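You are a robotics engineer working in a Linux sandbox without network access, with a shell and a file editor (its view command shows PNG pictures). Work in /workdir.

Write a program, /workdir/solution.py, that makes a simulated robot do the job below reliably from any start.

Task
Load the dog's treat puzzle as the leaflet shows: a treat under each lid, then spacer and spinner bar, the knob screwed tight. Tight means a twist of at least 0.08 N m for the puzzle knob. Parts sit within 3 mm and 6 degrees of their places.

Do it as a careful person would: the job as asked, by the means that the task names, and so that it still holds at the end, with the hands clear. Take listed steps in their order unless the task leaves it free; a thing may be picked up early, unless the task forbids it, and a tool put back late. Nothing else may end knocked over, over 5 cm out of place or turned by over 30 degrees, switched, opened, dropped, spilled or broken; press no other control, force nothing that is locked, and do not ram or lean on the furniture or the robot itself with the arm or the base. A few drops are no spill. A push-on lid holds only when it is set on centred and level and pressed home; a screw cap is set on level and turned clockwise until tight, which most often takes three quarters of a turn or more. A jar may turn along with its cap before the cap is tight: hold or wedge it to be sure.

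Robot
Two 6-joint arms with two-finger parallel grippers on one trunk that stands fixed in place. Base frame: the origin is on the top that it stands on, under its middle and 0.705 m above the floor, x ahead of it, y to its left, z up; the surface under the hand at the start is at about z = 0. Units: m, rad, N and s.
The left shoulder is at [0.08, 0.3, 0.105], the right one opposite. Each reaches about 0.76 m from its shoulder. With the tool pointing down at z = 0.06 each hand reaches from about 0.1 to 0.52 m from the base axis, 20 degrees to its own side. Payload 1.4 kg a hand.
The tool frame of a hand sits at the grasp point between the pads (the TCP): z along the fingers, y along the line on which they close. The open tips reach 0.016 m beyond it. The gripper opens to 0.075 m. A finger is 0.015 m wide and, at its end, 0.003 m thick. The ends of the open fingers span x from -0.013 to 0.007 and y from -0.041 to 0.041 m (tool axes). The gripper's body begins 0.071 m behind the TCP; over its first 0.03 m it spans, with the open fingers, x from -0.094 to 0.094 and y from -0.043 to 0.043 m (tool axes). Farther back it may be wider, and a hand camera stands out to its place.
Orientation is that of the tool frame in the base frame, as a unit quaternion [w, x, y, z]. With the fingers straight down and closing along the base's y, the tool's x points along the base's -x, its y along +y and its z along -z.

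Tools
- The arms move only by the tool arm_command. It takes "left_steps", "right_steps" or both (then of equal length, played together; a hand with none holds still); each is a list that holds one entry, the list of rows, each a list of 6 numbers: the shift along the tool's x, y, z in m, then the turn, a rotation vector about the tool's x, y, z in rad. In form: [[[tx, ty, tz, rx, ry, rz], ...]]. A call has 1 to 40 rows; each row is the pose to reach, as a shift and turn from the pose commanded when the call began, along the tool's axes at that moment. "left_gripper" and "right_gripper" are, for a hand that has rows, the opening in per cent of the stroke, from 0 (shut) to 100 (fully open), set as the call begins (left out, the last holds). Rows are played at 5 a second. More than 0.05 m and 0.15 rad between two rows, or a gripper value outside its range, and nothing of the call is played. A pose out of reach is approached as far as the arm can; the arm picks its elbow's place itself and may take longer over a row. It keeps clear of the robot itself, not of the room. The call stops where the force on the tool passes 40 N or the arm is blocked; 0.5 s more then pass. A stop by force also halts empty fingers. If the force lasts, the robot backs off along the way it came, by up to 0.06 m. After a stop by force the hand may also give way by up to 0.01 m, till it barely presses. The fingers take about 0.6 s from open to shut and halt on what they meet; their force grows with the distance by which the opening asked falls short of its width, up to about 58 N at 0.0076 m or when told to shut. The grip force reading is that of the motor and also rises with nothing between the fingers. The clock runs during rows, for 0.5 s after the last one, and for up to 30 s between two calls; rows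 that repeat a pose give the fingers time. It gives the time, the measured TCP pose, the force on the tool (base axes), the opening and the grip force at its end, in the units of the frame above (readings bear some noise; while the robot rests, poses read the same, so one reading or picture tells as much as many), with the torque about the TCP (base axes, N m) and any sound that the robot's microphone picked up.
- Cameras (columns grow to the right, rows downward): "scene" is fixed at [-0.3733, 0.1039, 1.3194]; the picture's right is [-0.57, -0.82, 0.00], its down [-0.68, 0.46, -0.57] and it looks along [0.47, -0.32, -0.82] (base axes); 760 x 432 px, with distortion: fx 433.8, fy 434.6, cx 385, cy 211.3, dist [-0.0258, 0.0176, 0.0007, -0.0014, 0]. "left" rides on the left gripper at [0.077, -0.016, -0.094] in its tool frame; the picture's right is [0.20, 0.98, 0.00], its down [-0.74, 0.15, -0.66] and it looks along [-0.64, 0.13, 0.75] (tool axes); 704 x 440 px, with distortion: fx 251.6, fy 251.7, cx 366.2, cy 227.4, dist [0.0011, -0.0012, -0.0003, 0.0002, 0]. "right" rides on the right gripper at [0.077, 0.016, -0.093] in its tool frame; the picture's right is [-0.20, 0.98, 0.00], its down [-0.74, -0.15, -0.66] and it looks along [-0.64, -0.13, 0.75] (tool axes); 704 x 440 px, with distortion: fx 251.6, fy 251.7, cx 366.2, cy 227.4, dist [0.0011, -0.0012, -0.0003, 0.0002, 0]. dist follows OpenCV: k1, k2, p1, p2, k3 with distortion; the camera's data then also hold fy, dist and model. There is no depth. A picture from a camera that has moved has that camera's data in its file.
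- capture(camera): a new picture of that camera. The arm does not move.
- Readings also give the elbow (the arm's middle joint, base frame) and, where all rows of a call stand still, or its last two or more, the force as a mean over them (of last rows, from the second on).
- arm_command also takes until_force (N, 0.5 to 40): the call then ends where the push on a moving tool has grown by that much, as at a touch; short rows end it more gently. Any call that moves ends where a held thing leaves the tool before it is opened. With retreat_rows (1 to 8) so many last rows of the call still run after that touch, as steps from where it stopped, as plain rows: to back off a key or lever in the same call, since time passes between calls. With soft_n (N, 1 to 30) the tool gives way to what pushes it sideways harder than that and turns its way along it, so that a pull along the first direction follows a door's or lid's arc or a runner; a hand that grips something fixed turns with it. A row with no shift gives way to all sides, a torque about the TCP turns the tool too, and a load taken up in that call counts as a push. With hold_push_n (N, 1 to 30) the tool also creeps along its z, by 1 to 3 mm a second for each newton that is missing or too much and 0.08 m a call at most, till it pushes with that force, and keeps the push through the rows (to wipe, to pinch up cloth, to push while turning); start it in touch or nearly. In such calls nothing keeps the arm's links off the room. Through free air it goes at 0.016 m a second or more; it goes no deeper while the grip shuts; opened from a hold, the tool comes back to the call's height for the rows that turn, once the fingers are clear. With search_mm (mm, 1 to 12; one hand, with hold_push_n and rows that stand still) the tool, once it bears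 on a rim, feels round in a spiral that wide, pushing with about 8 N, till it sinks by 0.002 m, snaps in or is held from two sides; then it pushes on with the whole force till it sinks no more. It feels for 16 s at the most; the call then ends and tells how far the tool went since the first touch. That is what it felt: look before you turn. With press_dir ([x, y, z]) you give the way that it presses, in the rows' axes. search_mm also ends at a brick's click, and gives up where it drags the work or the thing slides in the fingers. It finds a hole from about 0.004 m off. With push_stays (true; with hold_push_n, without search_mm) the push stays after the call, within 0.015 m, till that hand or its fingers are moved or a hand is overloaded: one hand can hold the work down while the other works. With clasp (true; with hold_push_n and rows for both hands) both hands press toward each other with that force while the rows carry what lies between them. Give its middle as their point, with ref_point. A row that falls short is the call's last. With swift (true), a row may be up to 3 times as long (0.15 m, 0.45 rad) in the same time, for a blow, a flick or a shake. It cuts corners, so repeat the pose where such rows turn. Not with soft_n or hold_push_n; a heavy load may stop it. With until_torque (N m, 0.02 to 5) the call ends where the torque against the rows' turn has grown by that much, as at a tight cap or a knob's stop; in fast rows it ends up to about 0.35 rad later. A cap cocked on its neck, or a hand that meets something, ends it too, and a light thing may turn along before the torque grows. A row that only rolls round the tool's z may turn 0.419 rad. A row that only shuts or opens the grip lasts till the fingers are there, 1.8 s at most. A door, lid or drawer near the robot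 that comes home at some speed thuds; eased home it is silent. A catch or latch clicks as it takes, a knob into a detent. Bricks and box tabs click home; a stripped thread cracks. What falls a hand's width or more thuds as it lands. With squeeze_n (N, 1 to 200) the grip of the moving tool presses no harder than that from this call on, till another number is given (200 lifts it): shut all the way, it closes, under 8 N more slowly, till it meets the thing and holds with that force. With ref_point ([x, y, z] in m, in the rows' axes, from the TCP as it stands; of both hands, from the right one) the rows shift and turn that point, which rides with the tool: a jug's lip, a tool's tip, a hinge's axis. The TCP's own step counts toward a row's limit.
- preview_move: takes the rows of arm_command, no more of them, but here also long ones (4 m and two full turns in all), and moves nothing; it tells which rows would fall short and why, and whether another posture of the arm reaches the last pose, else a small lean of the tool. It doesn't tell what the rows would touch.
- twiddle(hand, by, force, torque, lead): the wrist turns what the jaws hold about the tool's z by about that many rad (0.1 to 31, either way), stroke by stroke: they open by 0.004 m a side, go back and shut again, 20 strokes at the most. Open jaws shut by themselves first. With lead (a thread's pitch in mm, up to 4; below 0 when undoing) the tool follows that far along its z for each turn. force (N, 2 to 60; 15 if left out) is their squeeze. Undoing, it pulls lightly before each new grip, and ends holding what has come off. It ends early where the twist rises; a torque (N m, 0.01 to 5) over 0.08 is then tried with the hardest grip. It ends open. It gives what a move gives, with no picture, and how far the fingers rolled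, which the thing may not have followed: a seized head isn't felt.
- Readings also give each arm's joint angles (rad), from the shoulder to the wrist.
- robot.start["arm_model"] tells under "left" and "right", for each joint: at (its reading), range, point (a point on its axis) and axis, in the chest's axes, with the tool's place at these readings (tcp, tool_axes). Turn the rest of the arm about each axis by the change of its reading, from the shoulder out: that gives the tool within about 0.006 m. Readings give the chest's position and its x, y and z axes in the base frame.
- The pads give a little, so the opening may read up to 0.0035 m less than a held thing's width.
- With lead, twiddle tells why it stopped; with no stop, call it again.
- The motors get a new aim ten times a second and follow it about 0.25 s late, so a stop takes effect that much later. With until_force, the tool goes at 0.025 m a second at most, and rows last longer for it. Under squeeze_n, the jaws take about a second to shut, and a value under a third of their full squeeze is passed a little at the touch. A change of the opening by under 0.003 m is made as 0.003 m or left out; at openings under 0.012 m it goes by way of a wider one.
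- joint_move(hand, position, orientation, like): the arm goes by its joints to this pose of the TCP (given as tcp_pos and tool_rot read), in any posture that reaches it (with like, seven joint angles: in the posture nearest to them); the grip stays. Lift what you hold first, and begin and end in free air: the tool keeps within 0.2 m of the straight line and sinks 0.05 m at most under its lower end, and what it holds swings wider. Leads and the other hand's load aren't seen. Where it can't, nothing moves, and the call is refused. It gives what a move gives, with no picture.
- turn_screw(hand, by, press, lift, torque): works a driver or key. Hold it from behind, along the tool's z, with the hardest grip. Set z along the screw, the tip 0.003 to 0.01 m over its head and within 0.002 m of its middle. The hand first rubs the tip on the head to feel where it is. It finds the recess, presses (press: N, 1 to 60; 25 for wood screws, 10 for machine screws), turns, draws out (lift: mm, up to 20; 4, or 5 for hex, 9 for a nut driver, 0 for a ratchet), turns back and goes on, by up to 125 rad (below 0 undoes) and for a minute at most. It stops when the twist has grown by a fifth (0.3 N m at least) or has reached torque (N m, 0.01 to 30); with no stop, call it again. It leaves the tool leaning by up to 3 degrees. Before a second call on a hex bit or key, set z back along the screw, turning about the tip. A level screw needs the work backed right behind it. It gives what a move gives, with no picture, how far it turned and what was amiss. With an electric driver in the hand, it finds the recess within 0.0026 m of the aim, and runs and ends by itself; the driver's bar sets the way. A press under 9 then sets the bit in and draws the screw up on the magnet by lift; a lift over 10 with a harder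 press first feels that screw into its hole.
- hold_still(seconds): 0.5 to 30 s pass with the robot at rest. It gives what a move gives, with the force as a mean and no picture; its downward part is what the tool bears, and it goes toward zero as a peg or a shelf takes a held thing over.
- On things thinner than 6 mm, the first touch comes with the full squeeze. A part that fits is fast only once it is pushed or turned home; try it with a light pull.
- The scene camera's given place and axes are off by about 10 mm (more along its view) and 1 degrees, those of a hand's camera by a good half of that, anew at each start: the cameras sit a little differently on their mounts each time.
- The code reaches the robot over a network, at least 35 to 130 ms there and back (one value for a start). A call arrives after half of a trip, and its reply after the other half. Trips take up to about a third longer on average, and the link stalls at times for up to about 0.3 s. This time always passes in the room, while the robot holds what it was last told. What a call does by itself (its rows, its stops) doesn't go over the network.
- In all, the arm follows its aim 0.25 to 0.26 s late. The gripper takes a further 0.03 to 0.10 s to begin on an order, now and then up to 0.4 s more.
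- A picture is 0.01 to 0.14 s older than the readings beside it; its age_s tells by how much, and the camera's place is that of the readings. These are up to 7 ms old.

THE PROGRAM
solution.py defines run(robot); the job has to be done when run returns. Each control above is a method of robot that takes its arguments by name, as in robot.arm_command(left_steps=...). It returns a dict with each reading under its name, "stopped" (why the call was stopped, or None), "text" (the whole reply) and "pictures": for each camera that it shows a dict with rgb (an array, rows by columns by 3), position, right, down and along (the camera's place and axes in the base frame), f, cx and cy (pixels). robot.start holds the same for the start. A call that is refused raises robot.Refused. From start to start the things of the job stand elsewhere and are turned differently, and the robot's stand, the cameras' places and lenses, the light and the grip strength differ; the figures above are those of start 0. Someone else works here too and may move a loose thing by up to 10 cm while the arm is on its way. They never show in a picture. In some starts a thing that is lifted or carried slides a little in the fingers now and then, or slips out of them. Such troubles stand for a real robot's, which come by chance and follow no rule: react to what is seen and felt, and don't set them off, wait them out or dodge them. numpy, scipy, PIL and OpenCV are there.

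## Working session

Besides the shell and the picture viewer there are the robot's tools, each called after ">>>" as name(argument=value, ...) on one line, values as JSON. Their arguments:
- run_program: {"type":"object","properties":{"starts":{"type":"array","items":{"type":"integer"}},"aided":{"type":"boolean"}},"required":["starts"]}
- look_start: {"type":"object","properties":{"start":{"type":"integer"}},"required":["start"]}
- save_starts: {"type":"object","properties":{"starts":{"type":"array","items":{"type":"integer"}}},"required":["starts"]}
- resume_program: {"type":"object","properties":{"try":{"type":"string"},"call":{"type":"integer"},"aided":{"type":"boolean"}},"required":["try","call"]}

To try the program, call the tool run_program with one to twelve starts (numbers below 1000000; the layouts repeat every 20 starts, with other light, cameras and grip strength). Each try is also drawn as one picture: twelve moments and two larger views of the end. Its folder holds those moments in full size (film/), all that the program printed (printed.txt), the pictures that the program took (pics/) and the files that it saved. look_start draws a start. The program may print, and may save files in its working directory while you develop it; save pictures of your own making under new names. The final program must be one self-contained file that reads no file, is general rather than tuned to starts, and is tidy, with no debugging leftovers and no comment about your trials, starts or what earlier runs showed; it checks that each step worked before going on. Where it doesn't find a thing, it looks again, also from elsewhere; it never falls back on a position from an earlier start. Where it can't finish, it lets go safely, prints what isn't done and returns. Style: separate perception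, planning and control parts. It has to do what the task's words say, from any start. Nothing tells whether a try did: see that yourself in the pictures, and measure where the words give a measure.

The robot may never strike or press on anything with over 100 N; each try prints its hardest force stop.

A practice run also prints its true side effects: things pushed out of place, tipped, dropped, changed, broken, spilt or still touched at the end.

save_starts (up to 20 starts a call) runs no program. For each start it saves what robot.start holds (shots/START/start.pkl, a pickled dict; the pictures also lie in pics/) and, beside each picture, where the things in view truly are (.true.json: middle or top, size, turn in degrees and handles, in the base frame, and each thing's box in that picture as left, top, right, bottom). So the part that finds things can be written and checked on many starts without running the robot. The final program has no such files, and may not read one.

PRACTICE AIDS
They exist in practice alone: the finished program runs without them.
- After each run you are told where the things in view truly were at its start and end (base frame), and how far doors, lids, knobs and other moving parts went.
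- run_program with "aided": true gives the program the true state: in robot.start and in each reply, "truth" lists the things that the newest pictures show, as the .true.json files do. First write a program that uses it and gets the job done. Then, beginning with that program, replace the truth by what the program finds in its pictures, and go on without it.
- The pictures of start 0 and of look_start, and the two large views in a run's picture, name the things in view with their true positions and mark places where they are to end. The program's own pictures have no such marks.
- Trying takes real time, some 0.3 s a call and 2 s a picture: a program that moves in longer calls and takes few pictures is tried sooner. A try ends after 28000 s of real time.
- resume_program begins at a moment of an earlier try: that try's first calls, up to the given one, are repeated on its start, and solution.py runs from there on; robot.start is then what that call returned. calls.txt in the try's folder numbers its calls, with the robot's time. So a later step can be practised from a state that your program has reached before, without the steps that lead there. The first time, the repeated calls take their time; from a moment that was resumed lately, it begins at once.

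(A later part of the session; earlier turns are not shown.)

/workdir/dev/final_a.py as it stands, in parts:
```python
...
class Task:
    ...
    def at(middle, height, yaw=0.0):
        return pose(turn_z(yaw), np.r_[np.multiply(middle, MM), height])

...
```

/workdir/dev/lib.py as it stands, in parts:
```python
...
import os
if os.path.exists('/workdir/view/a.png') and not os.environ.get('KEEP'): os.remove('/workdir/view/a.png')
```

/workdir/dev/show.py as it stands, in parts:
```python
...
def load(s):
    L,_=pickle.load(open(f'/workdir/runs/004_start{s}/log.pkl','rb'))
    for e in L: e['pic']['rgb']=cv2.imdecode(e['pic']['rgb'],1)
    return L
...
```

```bash
cd /workdir && cat src/37_search.py && sed -n 1,140p src/30_fit.py
```

```text
# ----------------------------------------------------------------------------
# Perception: searching a picture for a thing
# ----------------------------------------------------------------------------

class Plan:
    """A picture laid out on a level plane, as if seen from above."""

    def __init__(self, view, height, cell, reach=0.45, allowed=None, own=None):
        ticks = np.arange(-reach, reach, cell)
        points = np.stack(np.meshgrid(view.eye[0] + ticks, view.eye[1] + ticks, [height]), axis=-1)[:, :, 0]
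        pixels = view.project(points)
        seen = view.frames(pixels) & (gap_xy(points, view.eye) < min(reach, 2.6 * (view.eye[2] - height)))
        column, row = np.where(seen[..., None], pixels, 0).astype(int).transpose(2, 0, 1)
        seen &= view.open_pixels(own)[row, column]
        if allowed:
            seen[seen] = allowed(points[seen])
        left, top, width, depth = cv2.boundingRect(seen.astype(np.uint8))
        window = np.s_[max(top - 8, 0):top + depth + 8, max(left - 8, 0):left + width + 8]
        self.cell, self.points, self.seen = cell, points[window], seen[window]
        self.tones = view.colours(pixels[window])

    def stamp(self, outlines, yaw, half):
        """A mask of the outlines (in metres) turned by yaw, on a square of cells round the origin."""
        mask = np.zeros((2 * half + 1, 2 * half + 1), np.uint8)
        for outline in outlines:
            corners = outline @ turn_z(yaw)[:2, :2].T / self.cell + half
            cv2.fillConvexPoly(mask, np.round(corners * 16).astype(np.int32), 1, shift=4)
        return mask.astype(np.float32)

    def peaks(self, scores, yaws, radius, count):
        """The best local maxima of a stack of score maps: (score, place, yaw)."""
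        best = scores.max(axis=0)
        top = cv2.dilate(best, np.ones((2 * int(radius / self.cell) + 1,) * 2, np.uint8))
        rows, columns = np.nonzero((best >= top) & (best > 0))
        order = np.argsort(-best[rows, columns])[:count]
        return [(best[r, c], self.points[r, c], yaws[scores[:, r, c].argmax()])
                for r, c in zip(rows[order], columns[order])]


def guess_puzzle(view):
    """Poses at which the puzzle's top would cover its colour in the picture, the likeliest first."""
    plan = Plan(view, PUZZLE_HEIGHT, 6 * MM, reach=0.55)
    beech = ((BEECH.likeness(plan.tones) - 0.5) * plan.seen).astype(np.float32)
    holes = [(middle + ring(*outline)) * MM for middle, *outline in WELLS.values()]
    yaws, scores = np.radians(np.arange(-90, 90, 6)), []
    for yaw in yaws:
        stamp = (2 * plan.stamp([oblong(0.1, 0.12)], yaw, 36) - plan.stamp([oblong(0.135, 0.155)], yaw, 36)
                 - 2 * plan.stamp(holes, yaw, 36))
        scores.append(cv2.filter2D(beech, -1, stamp, borderType=cv2.BORDER_CONSTANT))
    return [pose(turn_z(yaw + flip), place) for _, place, yaw in plan.peaks(np.array(scores), yaws, 0.03, 3)
            for flip in (0.0, np.pi)]


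def guess_parts(plan, kind, count):
    """Patches of the kind's size and colour that stand out from what is round them: (place, yaw)."""
    colour, (saturation, hue) = kind.shape.solids[0].colour, kind.paint
    shade = plan.tones[..., 0] - np.clip(plan.tones[..., 0], *colour.lightness)
    tint = plan.tones[..., 1:] @ turn_z(np.radians(hue))[:2, :2] - [saturation, 0.0]
    near = plan.seen / (1.0 + (shade / 10.0) ** 2 + (tint[..., 0] / 18.0) ** 2 + (tint[..., 1] / 10.0) ** 2)
    near, like = near.astype(np.float32), (plan.seen * colour.likeness(plan.tones)).astype(np.float32)
    radii = np.linalg.norm(kind.patch, axis=1)
    yaws = [0.0] if len(kind.patch) > 4 else np.arange(0.0, np.pi - 0.01, min(0.4, 0.012 / radii[0]))
    half, scores = int((radii[0] + 0.016) / plan.cell), []
    for yaw in yaws:
        inner = plan.stamp([kind.patch], yaw, half)
        outer = cv2.dilate(inner, cv2.getStructuringElement(cv2.MORPH_ELLIPSE, (9, 9)))
        inner, outer = inner / inner.sum(), outer / outer.sum()
        mean, square, rise, fill = (cv2.filter2D(image, -1, stamp) for image, stamp in
                                    [(near, outer), (near ** 2, outer), (near, inner - outer), (like, inner)])
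        usual = np.sqrt((np.maximum(square - mean ** 2, 0.0) + 0.002) * (inner.max() / outer.max() - 1.0))
        scores.append((rise / usual - 0.3) * (fill > 0.3))
    return [(place, yaw) for _, place, yaw in plan.peaks(np.array(scores), yaws, 0.014, count)]


def postures(kind, yaw):
    """Ways in which a part may lie whose patch points along yaw, each with the doubt in its angles."""
    if kind is BAR:
        return [(turn_z(yaw), [5.0, 5.0, 5.0])]
    if kind is SPACER:
        return [(np.eye(3), [3.0, 3.0, 1.0]), (turn_z(yaw) @ turn([0.0, np.pi / 2, 0.0]), [10.0, 10.0, 20.0])]
    if kind is KNOB:
        tipped = [turn_z(k * np.pi / 2) @ turn([0.0, 0.75, 0.0]) for k in range(4)]
        return [(rot, [15.0, 15.0, 25.0]) for rot in [np.eye(3)] + tipped]
    yaws = np.arange(0.0, 360.0 / kind.turns, 30.0) if kind.turns else [0.0]
    return [(turn_z(np.radians(angle)), [13.0, 13.0, 12.0]) for angle in yaws]


def fit_part(view, kind, place, doubt, ways):
    """The best match of a part near this place, whose covariance is doubt, over the given postures."""
    matches = []
    for rot, angles in ways:
        spread = spread_of(0.0, angles)
        spread[:3, :3] = doubt
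        matches.append(fit(view, kind.shape, pose(rot, place), spread))
    return max(matches, key=lambda match: match.support)


# ----------------------------------------------------------------------------
# Perception: fitting a shape to the edges in a picture
# ----------------------------------------------------------------------------

TONE_WEIGHTS = np.array([0.7, 1.0, 1.0])
EDGE_BIAS = 0.25        # pixels by which all edges of a thing may seem to lie too far out or in


def spread_of(shift, spin):
    """The covariance of a pose from the standard deviations of its shift (m) and turn (degrees)."""
    return np.diag(np.r_[np.broadcast_to(shift, 3), np.radians(np.broadcast_to(spin, 3))] ** 2)


def turned_spread(rot, spread):
    both = np.kron(np.eye(2), rot)
    return both @ spread @ both.T


def camera_of(picture):
    axes = np.c_[picture["right"], picture["down"], picture["along"]]
    return pose(turn(rotvec_of(axes)), picture["position"])


def colour_cast(views):
    """A camera's colour cast, as gains of red, green and blue, from the white things that it has seen."""
    rgb = np.concatenate([cv2.blur(view.rgb, (5, 5))[:320:4, ::4].reshape(-1, 3) for view in views]) + 0.5
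    rgb = rgb[(rgb[:, 1] > 110) & (rgb.max(axis=1) < 245)]
    ticks = np.arange(-0.2, 0.201, 0.01)
    counts = np.histogram2d(*np.log(rgb[:, ::2] / rgb[:, 1:2] / [1.02, 0.965]).T, [np.r_[ticks, 0.21] - 0.005] * 2)[0]
    peaks = cv2.GaussianBlur(counts, (0, 0), 1.0) - cv2.GaussianBlur(counts, (0, 0), 3.0) + 1.0
    usual = np.exp(-0.5 * (ticks / 0.08) ** 2)
    red, blue = np.unravel_index(np.argmax(peaks * np.outer(usual, usual)), peaks.shape)
    return np.exp([ticks[red], 0.0, ticks[blue]])


class View:
    """A picture with its camera's pose."""

    def __init__(self, picture, camera, cast=np.ones(3)):
        self.rgb, self.cast = picture["rgb"], cast
        self.size = np.array(self.rgb.shape[1::-1])
        self.focal = np.array([picture["f"], picture["fy"]])
        self.centre = np.array([picture["cx"], picture["cy"]])
        self.lens = np.array(picture["dist"], float)
        self.camera = camera
        self.screens = []       # (shape, pose) of what may hide things

    @cached_property
    def tones(self):
        """The picture in CIELAB, freed of the camera's cast, and a and b freed of the shading as well."""
        smooth = cv2.GaussianBlur(self.rgb.astype(np.float32) / 255, (0, 0), 0.7)
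        clipped = np.clip((smooth.min(axis=2, keepdims=True) - 0.88) / 0.12, 0.0, 1.0)
        smooth /= self.cast + clipped * (1.0 - self.cast)
        tones = cv2.cvtColor(np.minimum(smooth, 1.0), cv2.COLOR_RGB2Lab)
        tones[..., 1:] *= 100.0 / (np.maximum(tones[..., :1], 15.0) + 16.0)
        return tones

    @property
    def eye(self):
        return self.camera[:3, 3]

    def project(self, points):
        local = (points - self.eye) @ self.camera[:3, :3]
        flat = np.clip(local[..., :2] / np.maximum(local[..., 2:], 1e-3), -3.0, 3.0)
        square = np.minimum(np.sum(flat ** 2, axis=-1, keepdims=True), 4.0)
        k1, k2, p1, p2, _ = self.lens
        flat = flat * (1 + k1 * square + k2 * square ** 2 + 2 * (flat @ [p2, p1])[..., None]) + square * [p2, p1]
        return flat * self.focal + self.centre

    def colours(self, pixels):
        grid = pixels.reshape(len(pixels), -1, 2).astype(np.float32)
        tones = cv2.remap(self.tones, grid, None, cv2.INTER_LINEAR, borderMode=cv2.BORDER_REPLICATE)
        return tones.reshape(pixels.shape[:-1] + (3,))

    def frames(self, pixels, border=4):
        return np.all((pixels > border) & (pixels < self.size - border), axis=-1)

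    def open_pixels(self, own=None):
        """A mask of the pixels that no screen covers, other than this shape."""
        covered = np.zeros(self.size[::-1], np.uint8)
        for shape, frame in self.screens:
            for solid in shape.solids * (shape is not own):
                ends = apply(frame, solid.edges.reshape(-1, 3)).reshape(-1, 2, 3)
                points = np.concatenate(np.linspace(ends[:, 0], ends[:, 1], 9))
                points = points[(points - self.eye) @ self.camera[:3, 2] > 0.02]
                if len(points) > 2:
                    cv2.fillConvexPoly(covered, cv2.convexHull(self.project(points).astype(np.int32)), 1)
        return cv2.dilate(covered, np.ones((5, 5), np.uint8)) == 0

    def shows(self, points, own=None):
        """Which points are in the picture and not hidden, other than by their own shape."""
        seen = self.frames(self.project(points))
        for shape, frame in self.screens:
            if shape is own:
                continue
            eye, local = apply(inverse(frame), [self.eye])[0], apply(inverse(frame), points)
            for solid in shape.solids:
                seen &= ~solid.hides(eye, local, 1.0 * MM)
        return seen


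class Contour:
    """Points along the visible outline of a shape, and how they move in the picture with its pose."""

    def __init__(self, view, shape, frame):
        eye = apply(inverse(frame), [view.eye])[0]
        extent = np.ptp(shape.corners, axis=0).max() / np.linalg.norm(eye)
        spacing = np.clip(extent / 40, 1.5 / view.focal[0], 5.0 / view.focal[0])
        self.pieces = [piece for piece in shape.solids + shape.rims if piece.colour]
        points, along, away, owner = self.sample(eye, spacing, 1.2 / view.focal[0])
        free = np.ones(len(points), bool)
        for solid in shape.solids:
            own = np.array([piece is solid or piece.colour is Lighter for piece in self.pieces])[owner]
            seam = np.array([isinstance(piece, Solid) and piece.colour == solid.colour for piece in self.pieces])[owner]
            free &= own | ~solid.hides(eye, points + seam[:, None] * (points - eye), -0.05 * MM)
        points, owner = apply(frame, points[free]), owner[free]
        along, away = along[free] @ frame[:3, :3].T, away[free] @ frame[:3, :3].T
        seen = view.shows(points, shape)
        self.share = seen.sum() / max(len(seen), 1)
        self.points, self.owner, along, away = points[seen], owner[seen], along[seen], away[seen]

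        across = unit(np.cross(self.points - view.eye, along))
        across *= np.where(np.sum(across * away, axis=1) < 0, -1.0, 1.0)[:, None]
        self.pixels = view.project(self.points)
        self.tangents = unit(view.project(self.points + 1e-4 * along) - self.pixels)
        normals = self.tangents[:, ::-1] * [1, -1]
        gain = np.sum((view.project(self.points + 1e-4 * across) - self.pixels) * normals, axis=1)[:, None] / 1e-4
        self.normals = normals * np.sign(gain)
        self.motion = np.abs(gain) * np.c_[across, np.cross(self.points - frame[:3, 3], across)]

    def sample(self, eye, widest, closest):
        parts = []
        for index, piece in enumerate(self.pieces):
            edges, away = piece.outline(eye)
            length = np.linalg.norm(unit(edges[:, 0] - eye) - unit(edges[:, 1] - eye), axis=1)
            spacing = np.clip(length.sum() / 30, closest, widest) if piece.colour is Lighter else widest
            spots = np.arange(spacing / 2, length.sum(), spacing)
            which = np.searchsorted(np.cumsum(length), spots)
```

```bash
cd /workdir && cat runs/015_start88/pics/007_right.json | head -c 600; echo; cat > dev/at.py <<'E'
# at.py RUN START x y z : crops of each picture round a point
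import sys, glob, json, numpy as np, cv2
run, start = sys.argv[1:3]; p = np.array(list(map(float, sys.argv[3:6])))
tiles=[]
for f in sorted(glob.glob(f'/workdir/runs/{int(run):03d}_start{start}/pics/*_right.json')):
    j=json.load(open(f)); d=p-np.array(j['position'])
    z=d@j['along']
    if z<0.03: continue
    u=j['cx']+j['f']*(d@j['right'])/z; v=j['cy']+j['f']*(d@j['down'])/z
    if not(0<u<704 and 0<v<440): continue
    im=cv2.imread(f[:-4]+'png'); im=cv2.copyMakeBorder(im,60,60,60,60,0)
    t=cv2.resize(im[int(v):int(v)+120,int(u):int(u)+120],(180,180))
    cv2.putText(t,f.split('/')[-1][:3]+' %.2f'%np.linalg.norm(d),(2,14),0,0.5,(255,0,0),2); tiles.append(t)
tiles=tiles[:42]
while len(tiles)%7: tiles.append(tiles[0]*0)
cv2.imwrite('/workdir/view/a.png',np.vstack([np.hstack(tiles[i:i+7]) for i in range(0,len(tiles),7)]))
print(len(tiles))
E
python dev/at.py 15 88 0.17 -0.545 0.009
```

```text
{"position": [0.1108, -0.3964, 0.2857], "right": [0.9834, 0.162, 0.0823], "down": [-0.0137, -0.3855, 0.9227], "along": [0.1812, -0.9084, -0.3768], "f": 251.6, "cx": 366.2, "cy": 227.4, "fy": 251.7, "dist": [0.0011, -0.0012, -0.0003, 0.0002, 0], "model": "radial", "age_s": 0.117}
35
```

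View /workdir/view/a.png

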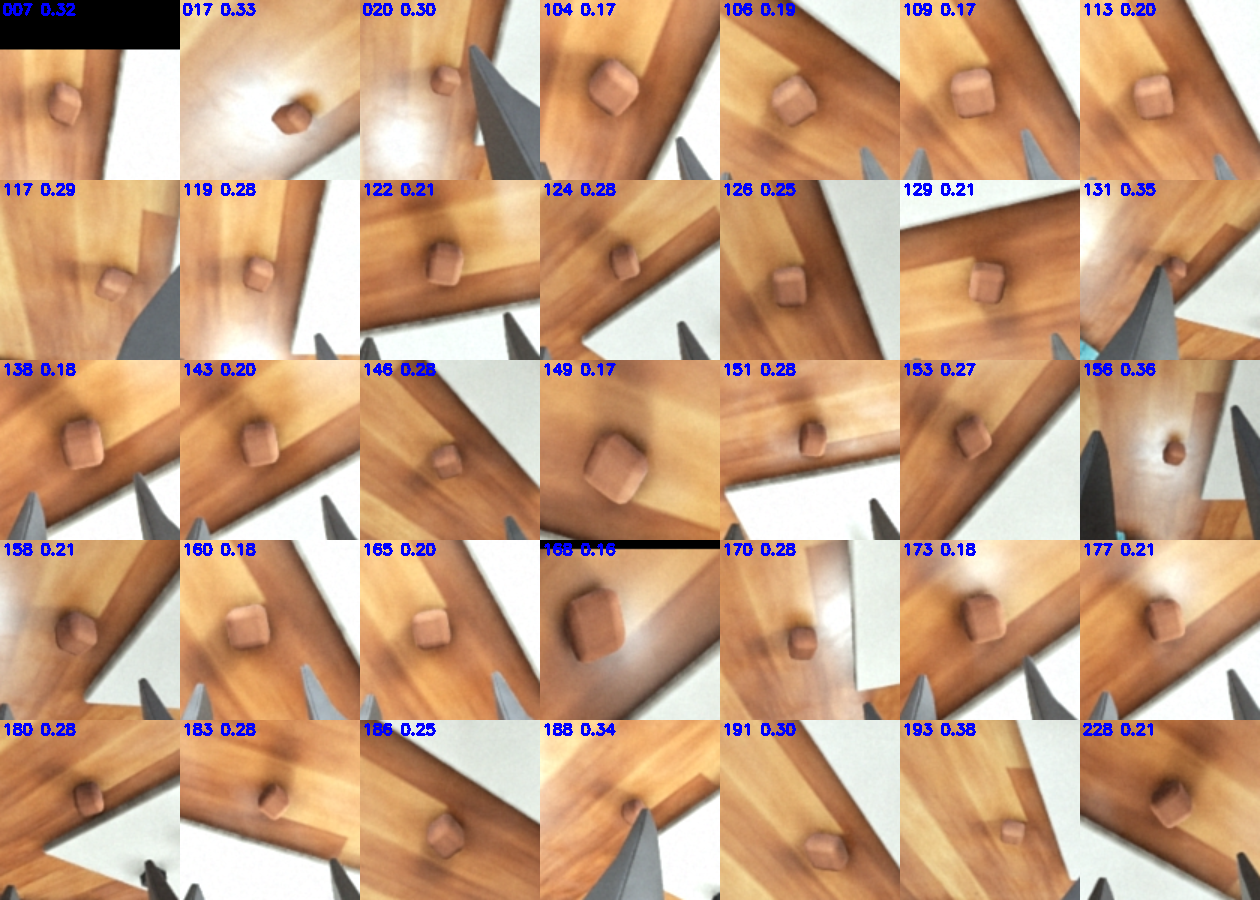

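```bash
cd /workdir && sed -n 140,300p src/30_fit.py; grep -n "BROWN\|TABLE\|class Colour\|class Tone\|likeness" src/20_shapes.py; cat dev/lib.py dev/rv.py
```

```text
            which = np.searchsorted(np.cumsum(length), spots)
            share = (np.cumsum(length)[which] - spots) / length[which]
            run = edges[which, 0] - edges[which, 1]
            parts.append((edges[which, 1] + share[:, None] * run, unit(run), away[which], np.full(len(which), index)))
        return [np.concatenate(column) for column in zip(*parts)]

    def edges(self, view, reach):
        """The best few edges across each point, within reach: their offsets (pixels) and merits."""
        steps = np.arange(-np.ceil(reach) - 3.0, np.ceil(reach) + 3.1, 0.5)
        line = self.pixels[:, None] + steps[:, None] * self.normals[:, None]
        before, tones, after = (view.colours(line + k * self.tangents[:, None]) for k in (-1.0, 0.0, 1.0))
        tones = (before + tones + after) / 3
        rise = np.linalg.norm((tones[:, 7:-3] - tones[:, 3:-7]) * TONE_WEIGHTS, axis=2)
        slant = np.linalg.norm((after - before)[:, 6:-6] * TONE_WEIGHTS, axis=2)
        like = np.zeros(tones.shape[:2])
        for index, piece in enumerate(self.pieces):
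            like[self.owner == index] = piece.colour.likeness(tones[self.owner == index])
        last, peak, following = rise[:, :-2], rise[:, 1:-1], rise[:, 2:]
        merit = (peak ** 2 / (peak ** 2 + 3.0 ** 2 + 3.0 * slant ** 2) * (peak >= last) * (peak > following)
                 * like[:, 2:-10] * (1.0 - 0.35 * like[:, 11:-1]))
        offset = steps[6:-6] + 0.25 * (following - last) / np.maximum(2 * peak - last - following, 1e-6)
        best = np.argsort(-merit, axis=1)[:, :4]
        return np.take_along_axis(offset, best, 1).clip(-99, 99), np.take_along_axis(merit, best, 1)


@dataclass
class Match:
    pose: np.ndarray
    information: np.ndarray     # what the picture alone tells about the pose
    support: float = 0.0        # mean merit of the edges that lie on the visible outline
    share: float = 0.0          # how much of the outline is in view
    count: int = 0


def blend(frame, spread, match):
    """A pose and its covariance after taking in a match, and how much the match surprised (chi squared)."""
    weight = np.linalg.solve(np.eye(6) + match.information @ spread, match.information)
    step = step_between(frame, match.pose)
    return nudged(frame, spread @ weight @ step), spread - spread @ weight @ spread, step @ weight @ step


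def fit(view, shape, start, spread, rounds=4):
    """The pose near start at which the shape's outline lies best on the picture's edges."""
    rng = np.random.default_rng(0)
    prior = np.zeros((7, 7))
    prior[:6, :6], prior[6, 6] = np.linalg.inv(spread), EDGE_BIAS ** -2
    frame, search = start, spread
    for _ in range(rounds):
        contour = Contour(view, shape, frame)
        if len(contour.points) < 10:
            return Match(start, np.zeros((6, 6)))
        doubt = np.sqrt(np.quantile(np.sum(contour.motion @ search * contour.motion, axis=1), 0.8))
        offset, merit = contour.edges(view, np.clip(2.5 * doubt, 2.5, 45.0))
        motion = np.c_[contour.motion, np.ones(len(offset))]
        back = np.r_[step_between(frame, start), 0.0]

        def pulls(steps, width):
            return merit * np.exp(-0.5 * ((offset - (steps @ motion.T)[..., None]) / width) ** 2)

        def worth(steps, width):
            return pulls(steps, width).max(axis=2).sum(axis=1) - np.sum((steps - back) @ prior * (steps - back), axis=1)

        steps, widest = np.zeros((1, 7)), np.clip(doubt / 3, 1.0, 5.0)
        if doubt > 2.0:
            drawn = np.c_[rng.normal(size=(300, 6)) @ np.linalg.cholesky(search).T, np.zeros(300)]
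            steps = np.r_[steps, drawn[np.argsort(-worth(drawn, widest))[:12]]]
        for width in np.geomspace(widest, max(widest / 4, 0.6), 6):
            pull = pulls(steps, width)
            scale = 1.0 / (pull.sum(axis=2) + 0.25) / width ** 2
            data = np.swapaxes(motion * (pull.sum(axis=2) * scale)[..., None], 1, 2) @ motion
            wish = ((pull * offset).sum(axis=2) * scale) @ motion + prior @ back
            steps = np.linalg.solve(data + prior, wish[..., None])[..., 0]
        best = np.argmax(worth(steps, width))
        frame, data = nudged(frame, steps[best, :6]), data[best]
        search = np.linalg.inv(np.linalg.inv(search) * 9 + data[:6, :6] * 0.002)
    information = data[:6, :6] - np.outer(data[:6, 6], data[6, :6]) / (data[6, 6] + prior[6, 6])
    support = pulls(steps[best][None], 1.0).max(axis=2).mean()
    return Match(frame, information, support, contour.share, len(offset))
11:class Colour:
18:    def likeness(self, tones):
32:    def likeness(tones):
45:BROWN = Colour((8, 58), (30, 75), (36, 51))
50:TABLE = Colour((25, 85), (25, 80), (42, 78))
224:                                prism(oblong(6.2, 6.2), -9.2, 9.2)], BROWN)]),
import sys,glob,pickle,json,time
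sys.path.insert(0,'/workdir/dev')
from mont import mont
for f in sorted(glob.glob('/workdir/src/[0-8]*.py')): exec(compile(open(f).read(),f,'exec'))
np.set_printoptions(linewidth=200,suppress=True,precision=2)
def start_of(s): return pickle.load(open(f'/workdir/shots/{s%20}/start.pkl','rb'))
def load4(s):
    L,_=pickle.load(open(f'/workdir/runs/004_start{s}/log.pkl','rb'))
    for e in L: e['pic']['rgb']=cv2.imdecode(e['pic']['rgb'],1)
    return L
S4=[0,1,3,4,5,6,9,10,12,13,16,18]
def draw(view,rgb,items,scale=1,box=None):
    im=cv2.resize(rgb[...,::-1],None,fx=scale,fy=scale,interpolation=cv2.INTER_CUBIC)
    for it in items:
        shape,frame=it[:2]; col=it[2] if len(it)>2 else (0,255,0)
        c=Contour(view,shape,frame)
        for p in (c.pixels+0.5)*scale-0.5: cv2.circle(im,(int(round(p[0]*16)),int(round(p[1]*16))),10 if scale<2 else 16,col,-1,cv2.LINE_AA,4)
    if box is not None:
        x0,y0,w,h=[int(b*scale) for b in box]; im=cv2.copyMakeBorder(im,2000,2000,2000,2000,0)[2000+y0:2000+y0+h,2000+x0:2000+x0+w].copy()
    return im
def label(im,t):
    cv2.putText(im,str(t),(3,14),0,0.45,(0,0,0),3); cv2.putText(im,str(t),(3,14),0,0.45,(0,255,255),1); return im
def save(ims,cols,name='a'): cv2.imwrite(f'/workdir/view/{name}.png',mont(ims,cols))
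def read_tool(r,side):
    q=r[side+'_tool_rot']; return pose(Rotation.from_quat([q[1],q[2],q[3],q[0]]).as_matrix(),r[side+'_tcp_pos'])
BYNAME={'dog treat':TREAT,'wooden spacer':SPACER,'spinner bar':BAR,'puzzle knob':KNOB,**{k.name:k for k in LIDS.values()}}
import os
if os.path.exists('/workdir/view/a.png') and not os.environ.get('KEEP'): os.remove('/workdir/view/a.png')
"""view logged looks: rv.py RUNDIR n1 n2 ... [-z zoom]"""
from lib import *
import os
KN={k.name:k for k in KINDS}
def rundir(d):
    return d if d.startswith('/') else glob.glob('/workdir/runs/%s'%(d if 'start' in d else '%03d_start%s'%(int(d.split(':')[0]),d.split(':')[1])))[0]
def loadlog(d):
    start,L=pickle.load(open(rundir(d)+'/log.pkl','rb')); return start,L
def picture(d,L,n):
    c=[e for e in L if e['ev']=='call' and e['n']==n][0]; side=c['args']['camera']; p=dict(c['reply']['pictures'][side])
    k=sum(e['ev']=='call' and e['name']=='capture' and e['n']<n for e in L); f=picfiles(rundir(d))[k]; assert side in f
    p['rgb']=np.ascontiguousarray(cv2.imread(f)[...,::-1]); return p
@lru_cache(None)
def picfiles(d): return sorted([f for f in glob.glob(d+'/pics/*.png') if '/000_' not in f],key=lambda f:int(f.split('/')[-1].split('_')[0]))
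CAST={}
def cast_of(d,L,side):
    if (rundir(d),side) not in CAST:
        CAST[rundir(d),side]=colour_cast([View(picture(d,L,c['n']),None) for c in [c for c in L if c['ev']=='call' and c['name']=='capture' and c['args']['camera']==side][:6]])
    return CAST[rundir(d),side]
def logged(d,L,n):
    """view, look event, load (kind,pose) for the last look at or before call n"""
    e=[e for e in L if e['ev']=='look' and e['n']<=n][-1]; p=picture(d,L,max(c['n'] for c in L if c['ev']=='call' and c['name']=='capture' and c['n']<=e['n'])); v=Snapshot(p,cast_of(d,L,e['side']),e['side'],e['joints'],e['opening'],None); v.camera,v.tool,v.rgb=e['camera'],e['tool'],p['rgb']
    load=e['load'] and (KN[e['load'][0]],e['load'][1])
    for x in L:
        if x['ev']=='load' and x['n']==e['n']: load=(KN[x['kind']],x['pose'])
    v.screens=[(gripper(v.opening),v.tool)]+([(load[0].shape,v.tool@load[1])] if load else [])+[(PUZZLE,e['puzzle'])]+[(KN[k].shape,e['puzzle']@T) for k,T in e['fitted']]
    return v,e,load
if __name__=='__main__':
    a=sys.argv[1:]; z=1; raw='-r' in a; a=[x for x in a if x!='-r']
    if '-z' in a: i=a.index('-z'); z=float(a[i+1]); del a[i:i+2]
    ims=[]
    for x in a:
        if not x.isdigit(): d=x; start,L=loadlog(d); continue
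        v,e,load=logged(d,L,int(x)); items=[] if raw else [(s,T,(0,255,0) if s is not (load and load[0].shape) else (255,0,255)) for s,T in v.screens]
        box=None
        if z>1: c=v.project(apply(v.tool,[[0,0,.02]]))[0]; box=(c[0]-250/z,c[1]-220/z,500/z,400/z)
        ims.append(label(draw(v,v.rgb,items,z,box),'%s #%d %s'%(d[-12:],e['n'],e['located'])))
    save(ims,2 if z==1 else 3)
```

```bash
cd /workdir && sed -n 1,60p src/20_shapes.py; sed -n 195,250p src/20_shapes.py; grep -n "def search_places" -A32 src/50_planning.py; grep -n "def lookout" -A40 src/50_planning.py; sed -n 95,135p runs/015_start88/calls.txt | cut -c1-100
```

```text
# ----------------------------------------------------------------------------
# The shapes of the things
# ----------------------------------------------------------------------------

MM = 1e-3


@dataclass(frozen=True)
class Colour:
    """A paint as ranges of lightness, saturation and hue (degrees); see View for the units."""

    lightness: tuple
    saturation: tuple
    hue: tuple = (-180, 180)

    def likeness(self, tones):
        def within(value, limits, soft):
            return np.clip(np.minimum(value - limits[0], limits[1] - value) / soft + 1.0, 0.0, 1.0)

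        middle = np.mean(self.hue)
        hue = middle + wrap(np.degrees(np.arctan2(tones[..., 2], tones[..., 1])) - middle, 360.0)
        return (within(tones[..., 0], self.lightness, 12.0) * within(hue, self.hue, 7.0)
                * within(np.hypot(tones[..., 1], tones[..., 2]), self.saturation, 10.0))


class Lighter:
    """Stands in for a paint round a bore: whatever is much lighter than the darkest tone on the same line."""

    @staticmethod
    def likeness(tones):
        lightness, darkest = tones[..., 0], tones[..., 0].min(axis=-1, keepdims=True)
        return np.clip((lightness - darkest) / (4.0 + 0.2 * darkest) - 0.3, 0.0, 1.0)


BEECH = Colour((50, 100), (15, 55), (73, 98))
SHADED_BEECH = Colour((25, 100), (15, 70), (65, 100))
DOWEL = Colour((25, 100), (14, 62), (63, 95))
RED = Colour((15, 85), (30, 150), (15, 40))
BLUE = Colour((10, 85), (22, 150), (-105, -60))
GREEN = Colour((15, 90), (20, 150), (125, 165))
YELLOW = Colour((45, 100), (46, 150), (85, 108))
ORANGE = Colour((35, 90), (38, 150), (50, 72))
BROWN = Colour((8, 58), (30, 75), (36, 51))
BLACK = Colour((0, 55), (0, 18))
GREY = Colour((0, 60), (0, 18))
STEEL = Colour((10, 100), (0, 70))
WHITE = Colour((45, 100), (0, 10))
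TABLE = Colour((25, 85), (25, 80), (42, 78))


def ring(radius, sides=32, phase=0.0):
    angle = phase + 2 * np.pi * np.arange(sides) / sides
    return radius * np.c_[np.cos(angle), np.sin(angle)]


def oblong(half_x, half_y):
    return np.array([[1, 1], [-1, 1], [-1, -1], [1, -1]]) * [half_x, half_y]

    topple: float = 18.0        # degrees of tilt with which it may be set down
    misjudged: tuple = (3 * MM, 1.5)    # how far a picture may be wrong about its distance and tilt (degrees)

    @property
    def foot(self):
        return -self.shape.corners[:, 2].min()


def lid(name, colour, paint, flange):
    _, radius, sides, phase = WELLS[name]
    slant = 1.0 / np.cos(np.pi / sides)
    shape = Shape([Solid(np.r_[prism(ring(flange, sides, phase), -9.7, -5.7),
                               at_height(ring(flange - 1.1 * slant, sides, phase), -4.6)], colour),
                   Solid(prism(ring(radius - 0.7 * slant, sides, phase), -17.5, -9), colour),
                   Solid(np.r_[prism(ring(9), -4.6, 14.6), at_height(ring(6), 17.6)], DOWEL)])
    return Kind(name + " lid", shape, paint, ring(26 * MM), sides % 32, 18 * MM, 6.5 * MM, 7.5 * MM,
                misjudged=(1.2 * MM, 1.0))


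def bores(radius, height):
    return [Rim(ring(radius), height, Lighter), Rim(ring(radius), -height, Lighter, up=-1.0)]


LIDS = {"triangular": lid("triangular", YELLOW, (65, 94), 41.1),
        "hexagonal": lid("hexagonal", GREEN, (62, 145), 27.8),
        "round": lid("round", RED, (85, 31), 25.0),
        "square": lid("square", BLUE, (70, -79), 32.5)}
TREAT = Kind("treat",
             Shape([Solid(np.r_[prism(oblong(9.3, 6.4), -6.1, 6.1), prism(oblong(6.4, 9.3), -6.1, 6.1),
                                prism(oblong(6.2, 6.2), -9.2, 9.2)], BROWN)]),
             (56, 45), ring(12 * MM), 4, 19 * MM, 3 * MM, 11.5 * MM, squeeze=3.5, flats=4, topple=30.0)
SPACER = Kind("spacer", Shape([Solid(barrel(12, -18.1, 18.1, 0.5), DOWEL)], bores(4.5, 17.3)),
              (39, 78), oblong(21 * MM, 12 * MM), 0, 24 * MM, 5 * MM, 7 * MM, topple=30.0)
BAR = Kind("spinner bar",
           Shape([Solid(np.r_[prism(oblong(85, 13), -4.8, 4.8), prism(oblong(83.8, 11.8), -6, 6)], ORANGE)]
                 + [Solid(barrel(11, 3, 10, 1.5) + [x, 0, 0], ORANGE) for x in (-70, 70)], bores(4.5, 5.2)),
           (68, 60), oblong(85 * MM, 15 * MM), 2, 26 * MM, 0.0, 11.5 * MM, flats=2, topple=0.0)
KNOB = Kind("knob",
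            Shape([Solid(prism(ring(14.7, 12), -2, 8), BLACK), Solid(prism(ring(8.5), -8, -1), BLACK)],
                  bores(4.2, 7.8)),
            (0, 0), ring(16 * MM), 0, 29 * MM, 3 * MM, 11 * MM, topple=50.0, misjudged=(3 * MM, 5.0))
KINDS = [TREAT, *LIDS.values(), SPACER, BAR, KNOB]


@dataclass(eq=False)
class Task:
    """A step of the leaflet: a kind of part and its place in the puzzle's frame."""

    name: str
    kind: Kind
    place: np.ndarray
    entry: float                # how far above that place the part begins to go in
    release: float = 0.0        # how far above that place it is let go
    cavity: Solid = None        # the well that takes it


175:    def search_places(self, last):
176-        """Points to look at for a part that was last at this one: twice there, then all round the puzzle."""
177-        grid = at_height(np.mgrid[-0.16:0.25:0.18, -0.45:0.5:0.18].reshape(2, -1).T, -0.02)
178-        grid = sorted(apply(self.scene.stage, grid), key=lambda point: gap_xy(point, last))
179-        return [np.r_[last[:2], 0.02]] * 2 + grid
180-
181-    def pick_costs(self, around, kind, part):
182-        """Tool poses for gripping a part at this pose, raised as the floor demands, and their costs."""
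183-        tools, opening = part @ grasps(kind), kind.width + GRIP_ROOM
184-        tips = apply(tools, blades(round(opening, 3)).corners)
185-        lack = np.clip(np.max(self.scene.floor.height(tips) + COMFORT[0] - tips[..., 2], axis=-1), 0.0, 5 * MM)
186-        tools = shifted(tools, lack[..., None] * UP)
187-        cost = around.cost(tools, opening, backed(tools, APPROACH)) + self.unbarred(around.side, tools)
188-        if kind.flats:
189-            askew = np.abs(wrap(YAWS, 2 * np.pi / kind.flats))[:, None]
190-            cost += np.where(askew < 0.01, 0.0, 1.5 + 3.0 * askew if kind is TREAT else np.inf)
191-        return tools, cost + (lack / (4 * MM)) ** 2 + 0.5 * LEANS ** 2
192-
193-    def place_costs(self, around, task):
194-        """The cost of fitting the part in the puzzle, for each grasp."""
195-        kind, place = task.kind, self.scene.puzzle @ task.place
196-        tools = shifted(place, task.release * UP) @ grasps(kind)
197-        cost = around.cost(tools, kind.width + 10 * MM, shifted(tools, (task.entry - task.release + 0.015) * UP))
198-        cost += self.unbarred(around.side, tools) + (3.0 if kind in (SPACER, BAR) else 1.0) * LEANS ** 2
199-        step = len(YAWS) // len(symmetries(kind))
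200-        cost = np.tile(cost.reshape(-1, step, len(LEANS)).min(axis=0), (len(YAWS) // step, 1))
201-        if kind is KNOB:
202-            cost[:, np.abs(LEANS) > 0.01] = np.inf
203-        return cost
204-
205-    def ways_to_take(self, thing):
206-        """Poses that a part may be treated as having, each with a cost for how far it is from the true one."""
207-        ways = [(thing.pose, 0.0)]
159:    def lookout(self, point, distance, sides=SIDES):
160-        """The best hand and tool pose for seeing this point from this far, in a new way: (side, pose), or None."""
161-        spot = np.array([77 * MM, 0.0, -94 * MM]) + distance * np.array([-0.4, 0.0, 0.92])
162-        rot = leaning(YAWS[:, None], np.radians(np.arange(0, 37, 6)))
163-        tools, options = pose(rot, point - rot @ spot), []
164-        for side in sides:
165-            cost = self.surroundings(side).cost(tools, LOOKOUT_OPENING, shifted(tools, 5 * MM * UP))
166-            cost += self.unbarred(side, tools) + 0.5 * pose_gap(tools, self.tool_of(side))
167-            cost += sum(2.0 * np.exp(-(pose_gap(tools, tool) / 0.08) ** 2) for tool in self.lookouts)
168-            options.append((cost.min(), side, tools.reshape(-1, 4, 4)[cost.argmin()]))
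169-        cost, side, tool = min(options, key=lambda option: option[0])
170-        if not np.isfinite(cost):
171-            return None
172-        self.lookouts.append(tool)
173-        return side, tool
174-
175-    def search_places(self, last):
176-        """Points to look at for a part that was last at this one: twice there, then all round the puzzle."""
177-        grid = at_height(np.mgrid[-0.16:0.25:0.18, -0.45:0.5:0.18].reshape(2, -1).T, -0.02)
178-        grid = sorted(apply(self.scene.stage, grid), key=lambda point: gap_xy(point, last))
179-        return [np.r_[last[:2], 0.02]] * 2 + grid
180-
181-    def pick_costs(self, around, kind, part):
182-        """Tool poses for gripping a part at this pose, raised as the floor demands, and their costs."""
183-        tools, opening = part @ grasps(kind), kind.width + GRIP_ROOM
184-        tips = apply(tools, blades(round(opening, 3)).corners)
185-        lack = np.clip(np.max(self.scene.floor.height(tips) + COMFORT[0] - tips[..., 2], axis=-1), 0.0, 5 * MM)
186-        tools = shifted(tools, lack[..., None] * UP)
187-        cost = around.cost(tools, opening, backed(tools, APPROACH)) + self.unbarred(around.side, tools)
188-        if kind.flats:
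189-            askew = np.abs(wrap(YAWS, 2 * np.pi / kind.flats))[:, None]
190-            cost += np.where(askew < 0.01, 0.0, 1.5 + 3.0 * askew if kind is TREAT else np.inf)
191-        return tools, cost + (lack / (4 * MM)) ** 2 + 0.5 * LEANS ** 2
192-
193-    def place_costs(self, around, task):
194-        """The cost of fitting the part in the puzzle, for each grasp."""
195-        kind, place = task.kind, self.scene.puzzle @ task.place
196-        tools = shifted(place, task.release * UP) @ grasps(kind)
197-        cost = around.cost(tools, kind.width + 10 * MM, shifted(tools, (task.entry - task.release + 0.015) * UP))
198-        cost += self.unbarred(around.side, tools) + (3.0 if kind in (SPACER, BAR) else 1.0) * LEANS ** 2
199-        step = len(YAWS) // len(symmetries(kind))
95 159.2 s arm_command
96 159.3 s capture
97 162.9 s arm_command
98 162.9 s capture
99 167.8 s arm_command
100 167.8 s capture
101 171.3 s arm_command
102 171.3 s capture
103 176.1 s arm_command
104 176.1 s capture
105 180.8 s arm_command
106 180.9 s capture
107 187.7 s arm_command
108 187.7 s capture
109 192.0 s arm_command
110 192.1 s capture
111 195.7 s arm_command
112 195.7 s capture
113 199.8 s arm_command
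114 199.9 s capture
115 202.0 s arm_command
116 203.8 s arm_command
117 204.6 s joint_move
118 204.6 s capture
119 210.2 s arm_command
120 211.3 s arm_command
121 211.4 s capture
122 218.3 s arm_command
123 218.3 s capture
124 222.5 s arm_command
125 222.5 s capture
126 226.7 s arm_command
127 226.7 s capture
128 230.2 s arm_command
129 230.3 s capture
130 234.2 s arm_command
131 234.2 s capture
132 239.4 s arm_command
133 239.5 s capture
134 241.6 s arm_command
135 243.2 s arm_command
```

```bash
cd /workdir && cat src/90_dev.py; ls runs | tr '\n' ' '; du -sh runs; df -h /workdir | tail -1
```

```text
# ---- development wrapper (not part of the final program) ----
import pickle, traceback, io, time as _time
ONLY = None
LIMIT = 1500
DROPS, OFF_AIM = 0, 0
LOG = []
NAMES = {'treat': 'dog treat', 'spacer': 'wooden spacer', 'knob': 'puzzle knob'}
class OutOfTime(BaseException): pass
class Rec:
    def __init__(s, robot):
        s.r, s.start, s.Refused, s.n, s.t, s.truth, s.cpu = robot, robot.start, robot.Refused, 0, 0.0, [], _time.process_time()
        s.spent = 0.0
    def __getattr__(s, name):
        def call(**a):
            if s.t > LIMIT: raise OutOfTime
            s.n += 1; s.spent += _time.process_time() - s.cpu
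            try: r = getattr(s.r, name)(**a)
            except s.Refused as e:
                say('REFUSED', name, e); LOG.append(dict(ev='refused', n=s.n, name=name, args=a, why=str(e))); raise
            k = {x: y for x, y in r.items() if x != 'pictures'}
            k['pictures'] = {c: {x: y for x, y in p.items() if x != 'rgb'} for c, p in r.get('pictures', {}).items()}
            LOG.append(dict(ev='call', n=s.n, name=name, args=a, reply=k))
            s.t = r.get('time', s.t)
            if name == 'capture': s.truth = r.get('truth', [])
            if r.get('stopped'): say('STOPPED', name, r['stopped'])
            s.cpu = _time.process_time()
            return r
        return call
REC = None
TRACE = []
def say(*a):
    TRACE.append(' '.join(map(str, ('%3d %3.0fs' % (REC.n, REC.t), *a))))
    if LIVE: print(TRACE[-1])
LIVE = False
def mm(v): return '[' + ' '.join('%.1f' % (1e3 * x) for x in v) + ']'
def dg(v): return '[' + ' '.join('%.1f' % np.degrees(x) for x in np.atleast_1d(v)) + ']'
def off_truth(kind, frame):
    c = [t for t in REC.truth if t['name'] == NAMES.get(kind.name, kind.name)]
    if not c: return ''
    t = min(c, key=lambda t: np.linalg.norm(np.array(t['centre']) - frame[:3, 3]))
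    return 'err %s yaw %s tilt %.0f/%s' % (mm(frame[:3, 3] - t['centre']), dg(wrap(yaw_of(frame) - np.radians(t['yaw']), 2 * np.pi / kind.turns)) if kind.turns else '-', np.degrees(tilt_of(frame)), round(t.get('tilt', 0)))
def hook(cls, name, after=None, before=None):
    f = getattr(cls, name)
    def g(*a, **k):
        if before: before(*a, **k)
        r = f(*a, **k)
        if after: after(r, *a, **k)
        return r
    setattr(cls, name, g)
def _look(v, job, arm, *a, **k):
    v.n = REC.n
    LOG.append(dict(ev='look', n=REC.n, side=arm.side, camera=v.camera, tool=v.tool, joints=v.joints, opening=v.opening, located=v.located, state=job.scene.calibration.state, puzzle=job.scene.puzzle, trim=arm.trim,
                    load=v.load and (v.load.kind.name, v.load.pose), fitted=[(t.kind.name, p) for t, p in job.scene.fitted.items()], stage=job.scene.stage, truth=REC.truth))
def _seen(load, frame, information): LOG.append(dict(ev='seen', n=REC.n, kind=load.kind.name, raw=frame, information=information, prior=load.pose, bias=load.bias, spread=load.spread.copy()))
def _track(ok, sc, v, *a, **k):
    LOG.append(dict(ev='load', n=REC.n, ok=ok, kind=v.load.kind.name, pose=v.load.pose, spread=v.load.spread.copy()))
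    P = inverse(sc.puzzle) @ v.tool @ v.load.pose
    say('  load', ok, 'loc', int(v.located), 'hand', mm(v.load.pose[:3, 3]), 'bias', mm(v.load.bias[:3]), 'puz', mm(P[:3, 3]), 'tilt', dg(tilt_of(P)), 'w %.1f' % (v.opening * 1e3), off_truth(v.load.kind, v.tool @ v.load.pose))
def _puz(sc):
    t = [t for t in REC.truth if t['name'] == 'treat puzzle']
    return 'puzzle %s %s' % (mm(sc.puzzle[:3, 3]), dg(yaw_of(sc.puzzle))) + (' true %s %s' % (t[0]['centre'][:2], t[0]['yaw']) if t else '')
def _survey(_, job):
    say('surveyed', _puz(job.scene))
    for k in KINDS: say('   ', k.name, [(mm(t.place), round(float(t.evidence), 2)) for t in job.scene.ranked(k)[:job.scene.missing(k) + 1]])
def _setback(s, *a): Exception.__init__(s, *a); say('SETBACK', *a)
def _drive(_, arm, start, rows, **k):
    LOG.append(dict(ev='follow', n=REC.n, side=arm.side, start=start, goal=arm.goal, got=arm.joints, angles=arm.angles, leads=arm.leads.copy()))
def _transfer(p, pl, th, task, *a):
    say('  plan', p and (p.side, round(float(p.cost), 1), 'lean', dg(np.arccos(min(1, -p.tool[2, 2]))), 'relay' if p.level is not None else ''), mm(th.place), 'ev %.2f' % th.evidence, off_truth(th.kind, th.pose))
def _measure(m, sc, v, kind, place, *a):
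    if m.support > 0.3 or kind is not BAR: say('  measured', kind.name, 'sup %.2f share %.2f' % (m.support, m.share), mm(step_between(place, m.pose)[:3]), dg(step_between(place, m.pose)[3:]), off_truth(kind, sc.puzzle @ m.pose))
def _torque(arm): return arm.reply[arm.side + '_wrist_torque'][2]
hook(Job, 'look', _look); hook(Scene, 'track_load', _track); hook(Load, 'seen', before=_seen); hook(Job, 'survey', _survey); hook(Arm, 'drive', _drive); hook(Planner, 'transfer', _transfer); hook(Scene, 'measure', _measure)
hook(Job, 'persist', before=lambda job, action, task: say('== TASK', action.__name__, task.name))
hook(Arm, 'grip', lambda _, arm, *a: say('  grip w %.1f f %.1f' % (arm.opening * 1e3, arm.reply[arm.side + '_finger_force'])))
hook(Arm, 'descend', lambda _, arm, d, *a: say('  descended %.1f' % (1e3 * d), 'F', arm.reply[arm.side + '_wrist_force']))
hook(Arm, 'twist', lambda r, arm, *a: say('  twist', r, 'j6 %.2f' % arm.angles[5], 'Tz', _torque(arm)))
hook(Load, 'felt', before=lambda load, up, rise: say('  PECK felt %.1f' % (1e3 * rise)))
hook(Job, 'firm_twist', lambda r, job, arm: say('  firm', r, [e['reply'][arm.side + '_wrist_torque'][2] for e in LOG if e['ev'] == 'call' and e['name'] != 'capture'][-5:]))
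hook(Job, 'look_at', before=lambda job, p, d, *a: say('  look_at', mm(p), '%.2f' % d))
hook(Job, 'set_down', before=lambda job, arm, p, l: say('  set_down', mm(p[:3, 3]), dg(tilt_of(p))))
hook(Job, 'recover', before=lambda job: say('  recover'))
hook(Scene, 'shows_in_place', lambda r, sc, v, task: say('  in place', task.name, r))
hook(Scene, 'bar_yaw', lambda r, *a: say('  bar yaw', r is not None and dg(r)))
hook(Scene, 'knob_height', lambda r, *a: say('  knob height', r is not None and mm([r])))
hook(Scene, 'find_puzzle', lambda r, sc, v: r and say('  found', _puz(sc)))
Setback.__init__ = _setback
hook(Arm, 'rub', lambda _, arm, r: say('  wiggled %.1f' % (1e3 * r), 'F', arm.reply[arm.side + '_wrist_force']))
hook(Arm, 'take', lambda r, arm, reply: r or say('  SHORT', reply['text'][reply['text'].index('out of reach') + 44:][:90].split('\n')[0]))
RNG, TO_DROP = None, []
_travel, _engage = Job.travel, Job.engage
def travel(job, side, tool, opening=None):
    arm = job.arms[side]
    if arm.load and arm.load.kind in TO_DROP:
        TO_DROP.remove(arm.load.kind); share = RNG.choice([0.0, RNG.uniform(0.05, 1.0), RNG.uniform(0.7, 1.0)])
        path = job.planner.route(side, arm.joints, job.scene.calibration.joints(side, tool), arm.opening, arm.load)
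        if share and path is not None:
            rows = arm.paced(np.vstack([arm.joints, path]), 0.75); arm.drive(arm.joints, rows[:1 + int(share * len(rows))])
        say('  DROPPING', arm.load.kind.name, mm(arm.tool[:3, 3])); arm.stay(2, **arm.fingers(arm.opening + 0.008)); arm.stay(2, **arm.fingers(0.0))
        raise Setback('dropped on purpose')
    return _travel(job, side, tool, opening)
def engage(job, arm, task, goal):
    job.planner.PECKS = Planner.PECKS.copy()
    if OFF_AIM and task.kind in LIDS.values(): job.planner.PECKS[0] = ring(OFF_AIM, 1, RNG.uniform(0, 7))[0]
    return _engage(job, arm, task, goal)
Job.travel, Job.engage = travel, engage
if ONLY: STEPS = [t for t in STEPS if any(o in t.name for o in ONLY)]
_run = run
def run(robot):
    global REC
    REC = Rec(robot)
    global RNG
    RNG = np.random.default_rng(int(robot.start['pictures']['scene']['f'] * 1000 + 1e4 * robot.start['left_tcp_pos'][0]))
    TO_DROP[:] = [KINDS[i] for i in RNG.choice(8, DROPS, replace=False, p=[0.16, 0.1, 0.1, 0.1, 0.1, 0.16, 0.14, 0.14])]
    try: _run(REC)
    except OutOfTime: print('OUT OF TIME')
    except Exception: print(traceback.format_exc())
    print('END %.0f s, compute %.0f s, %d setbacks, %d pecks' % (REC.t, REC.spent, sum('SETBACK' in l and 'torque' not in l for l in TRACE), sum('PECK' in l for l in TRACE)))
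    open('trace.txt', 'w').write('\n'.join(TRACE) + '\n')
    start = {k: v for k, v in robot.start.items() if k != 'pictures'}
    start['pictures'] = {c: {x: y for x, y in p.items() if x != 'rgb'} for c, p in robot.start['pictures'].items()}
    pickle.dump((start, LOG), open('log.pkl', 'wb'))
002_start0 003_start1 003_start2 003_start7 004_start0 004_start1 004_start10 004_start12 004_start13 004_start16 004_start18 004_start3 004_start4 004_start5 004_start6 004_start9 005_start0 006_start0 006_start1 006_start10 006_start13 006_start14 006_start3 006_start5 006_start7 008_start11 008_start7 009_start11 010_start11 011_start40 011_start41 011_start42 011_start43 011_start44 011_start45 011_start46 011_start47 011_start50 011_start53 011_start54 011_start58 012_start20 012_start23 012_start27 012_start33 012_start48 012_start49 012_start51 012_start52 012_start55 012_start56 012_start57 012_start59 013_start3 014_start60 014_start61 014_start62 014_start63 014_start64 014_start65 014_start66 014_start67 014_start71 014_start73 014_start74 014_start77 015_start100 015_start103 015_start105 015_start88 015_start89 015_start90 015_start92 015_start93 015_start95 015_start96 015_start98 015_start99 4.7G	runs
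/dev/vda        252G  8.4G   73G  11% /
```

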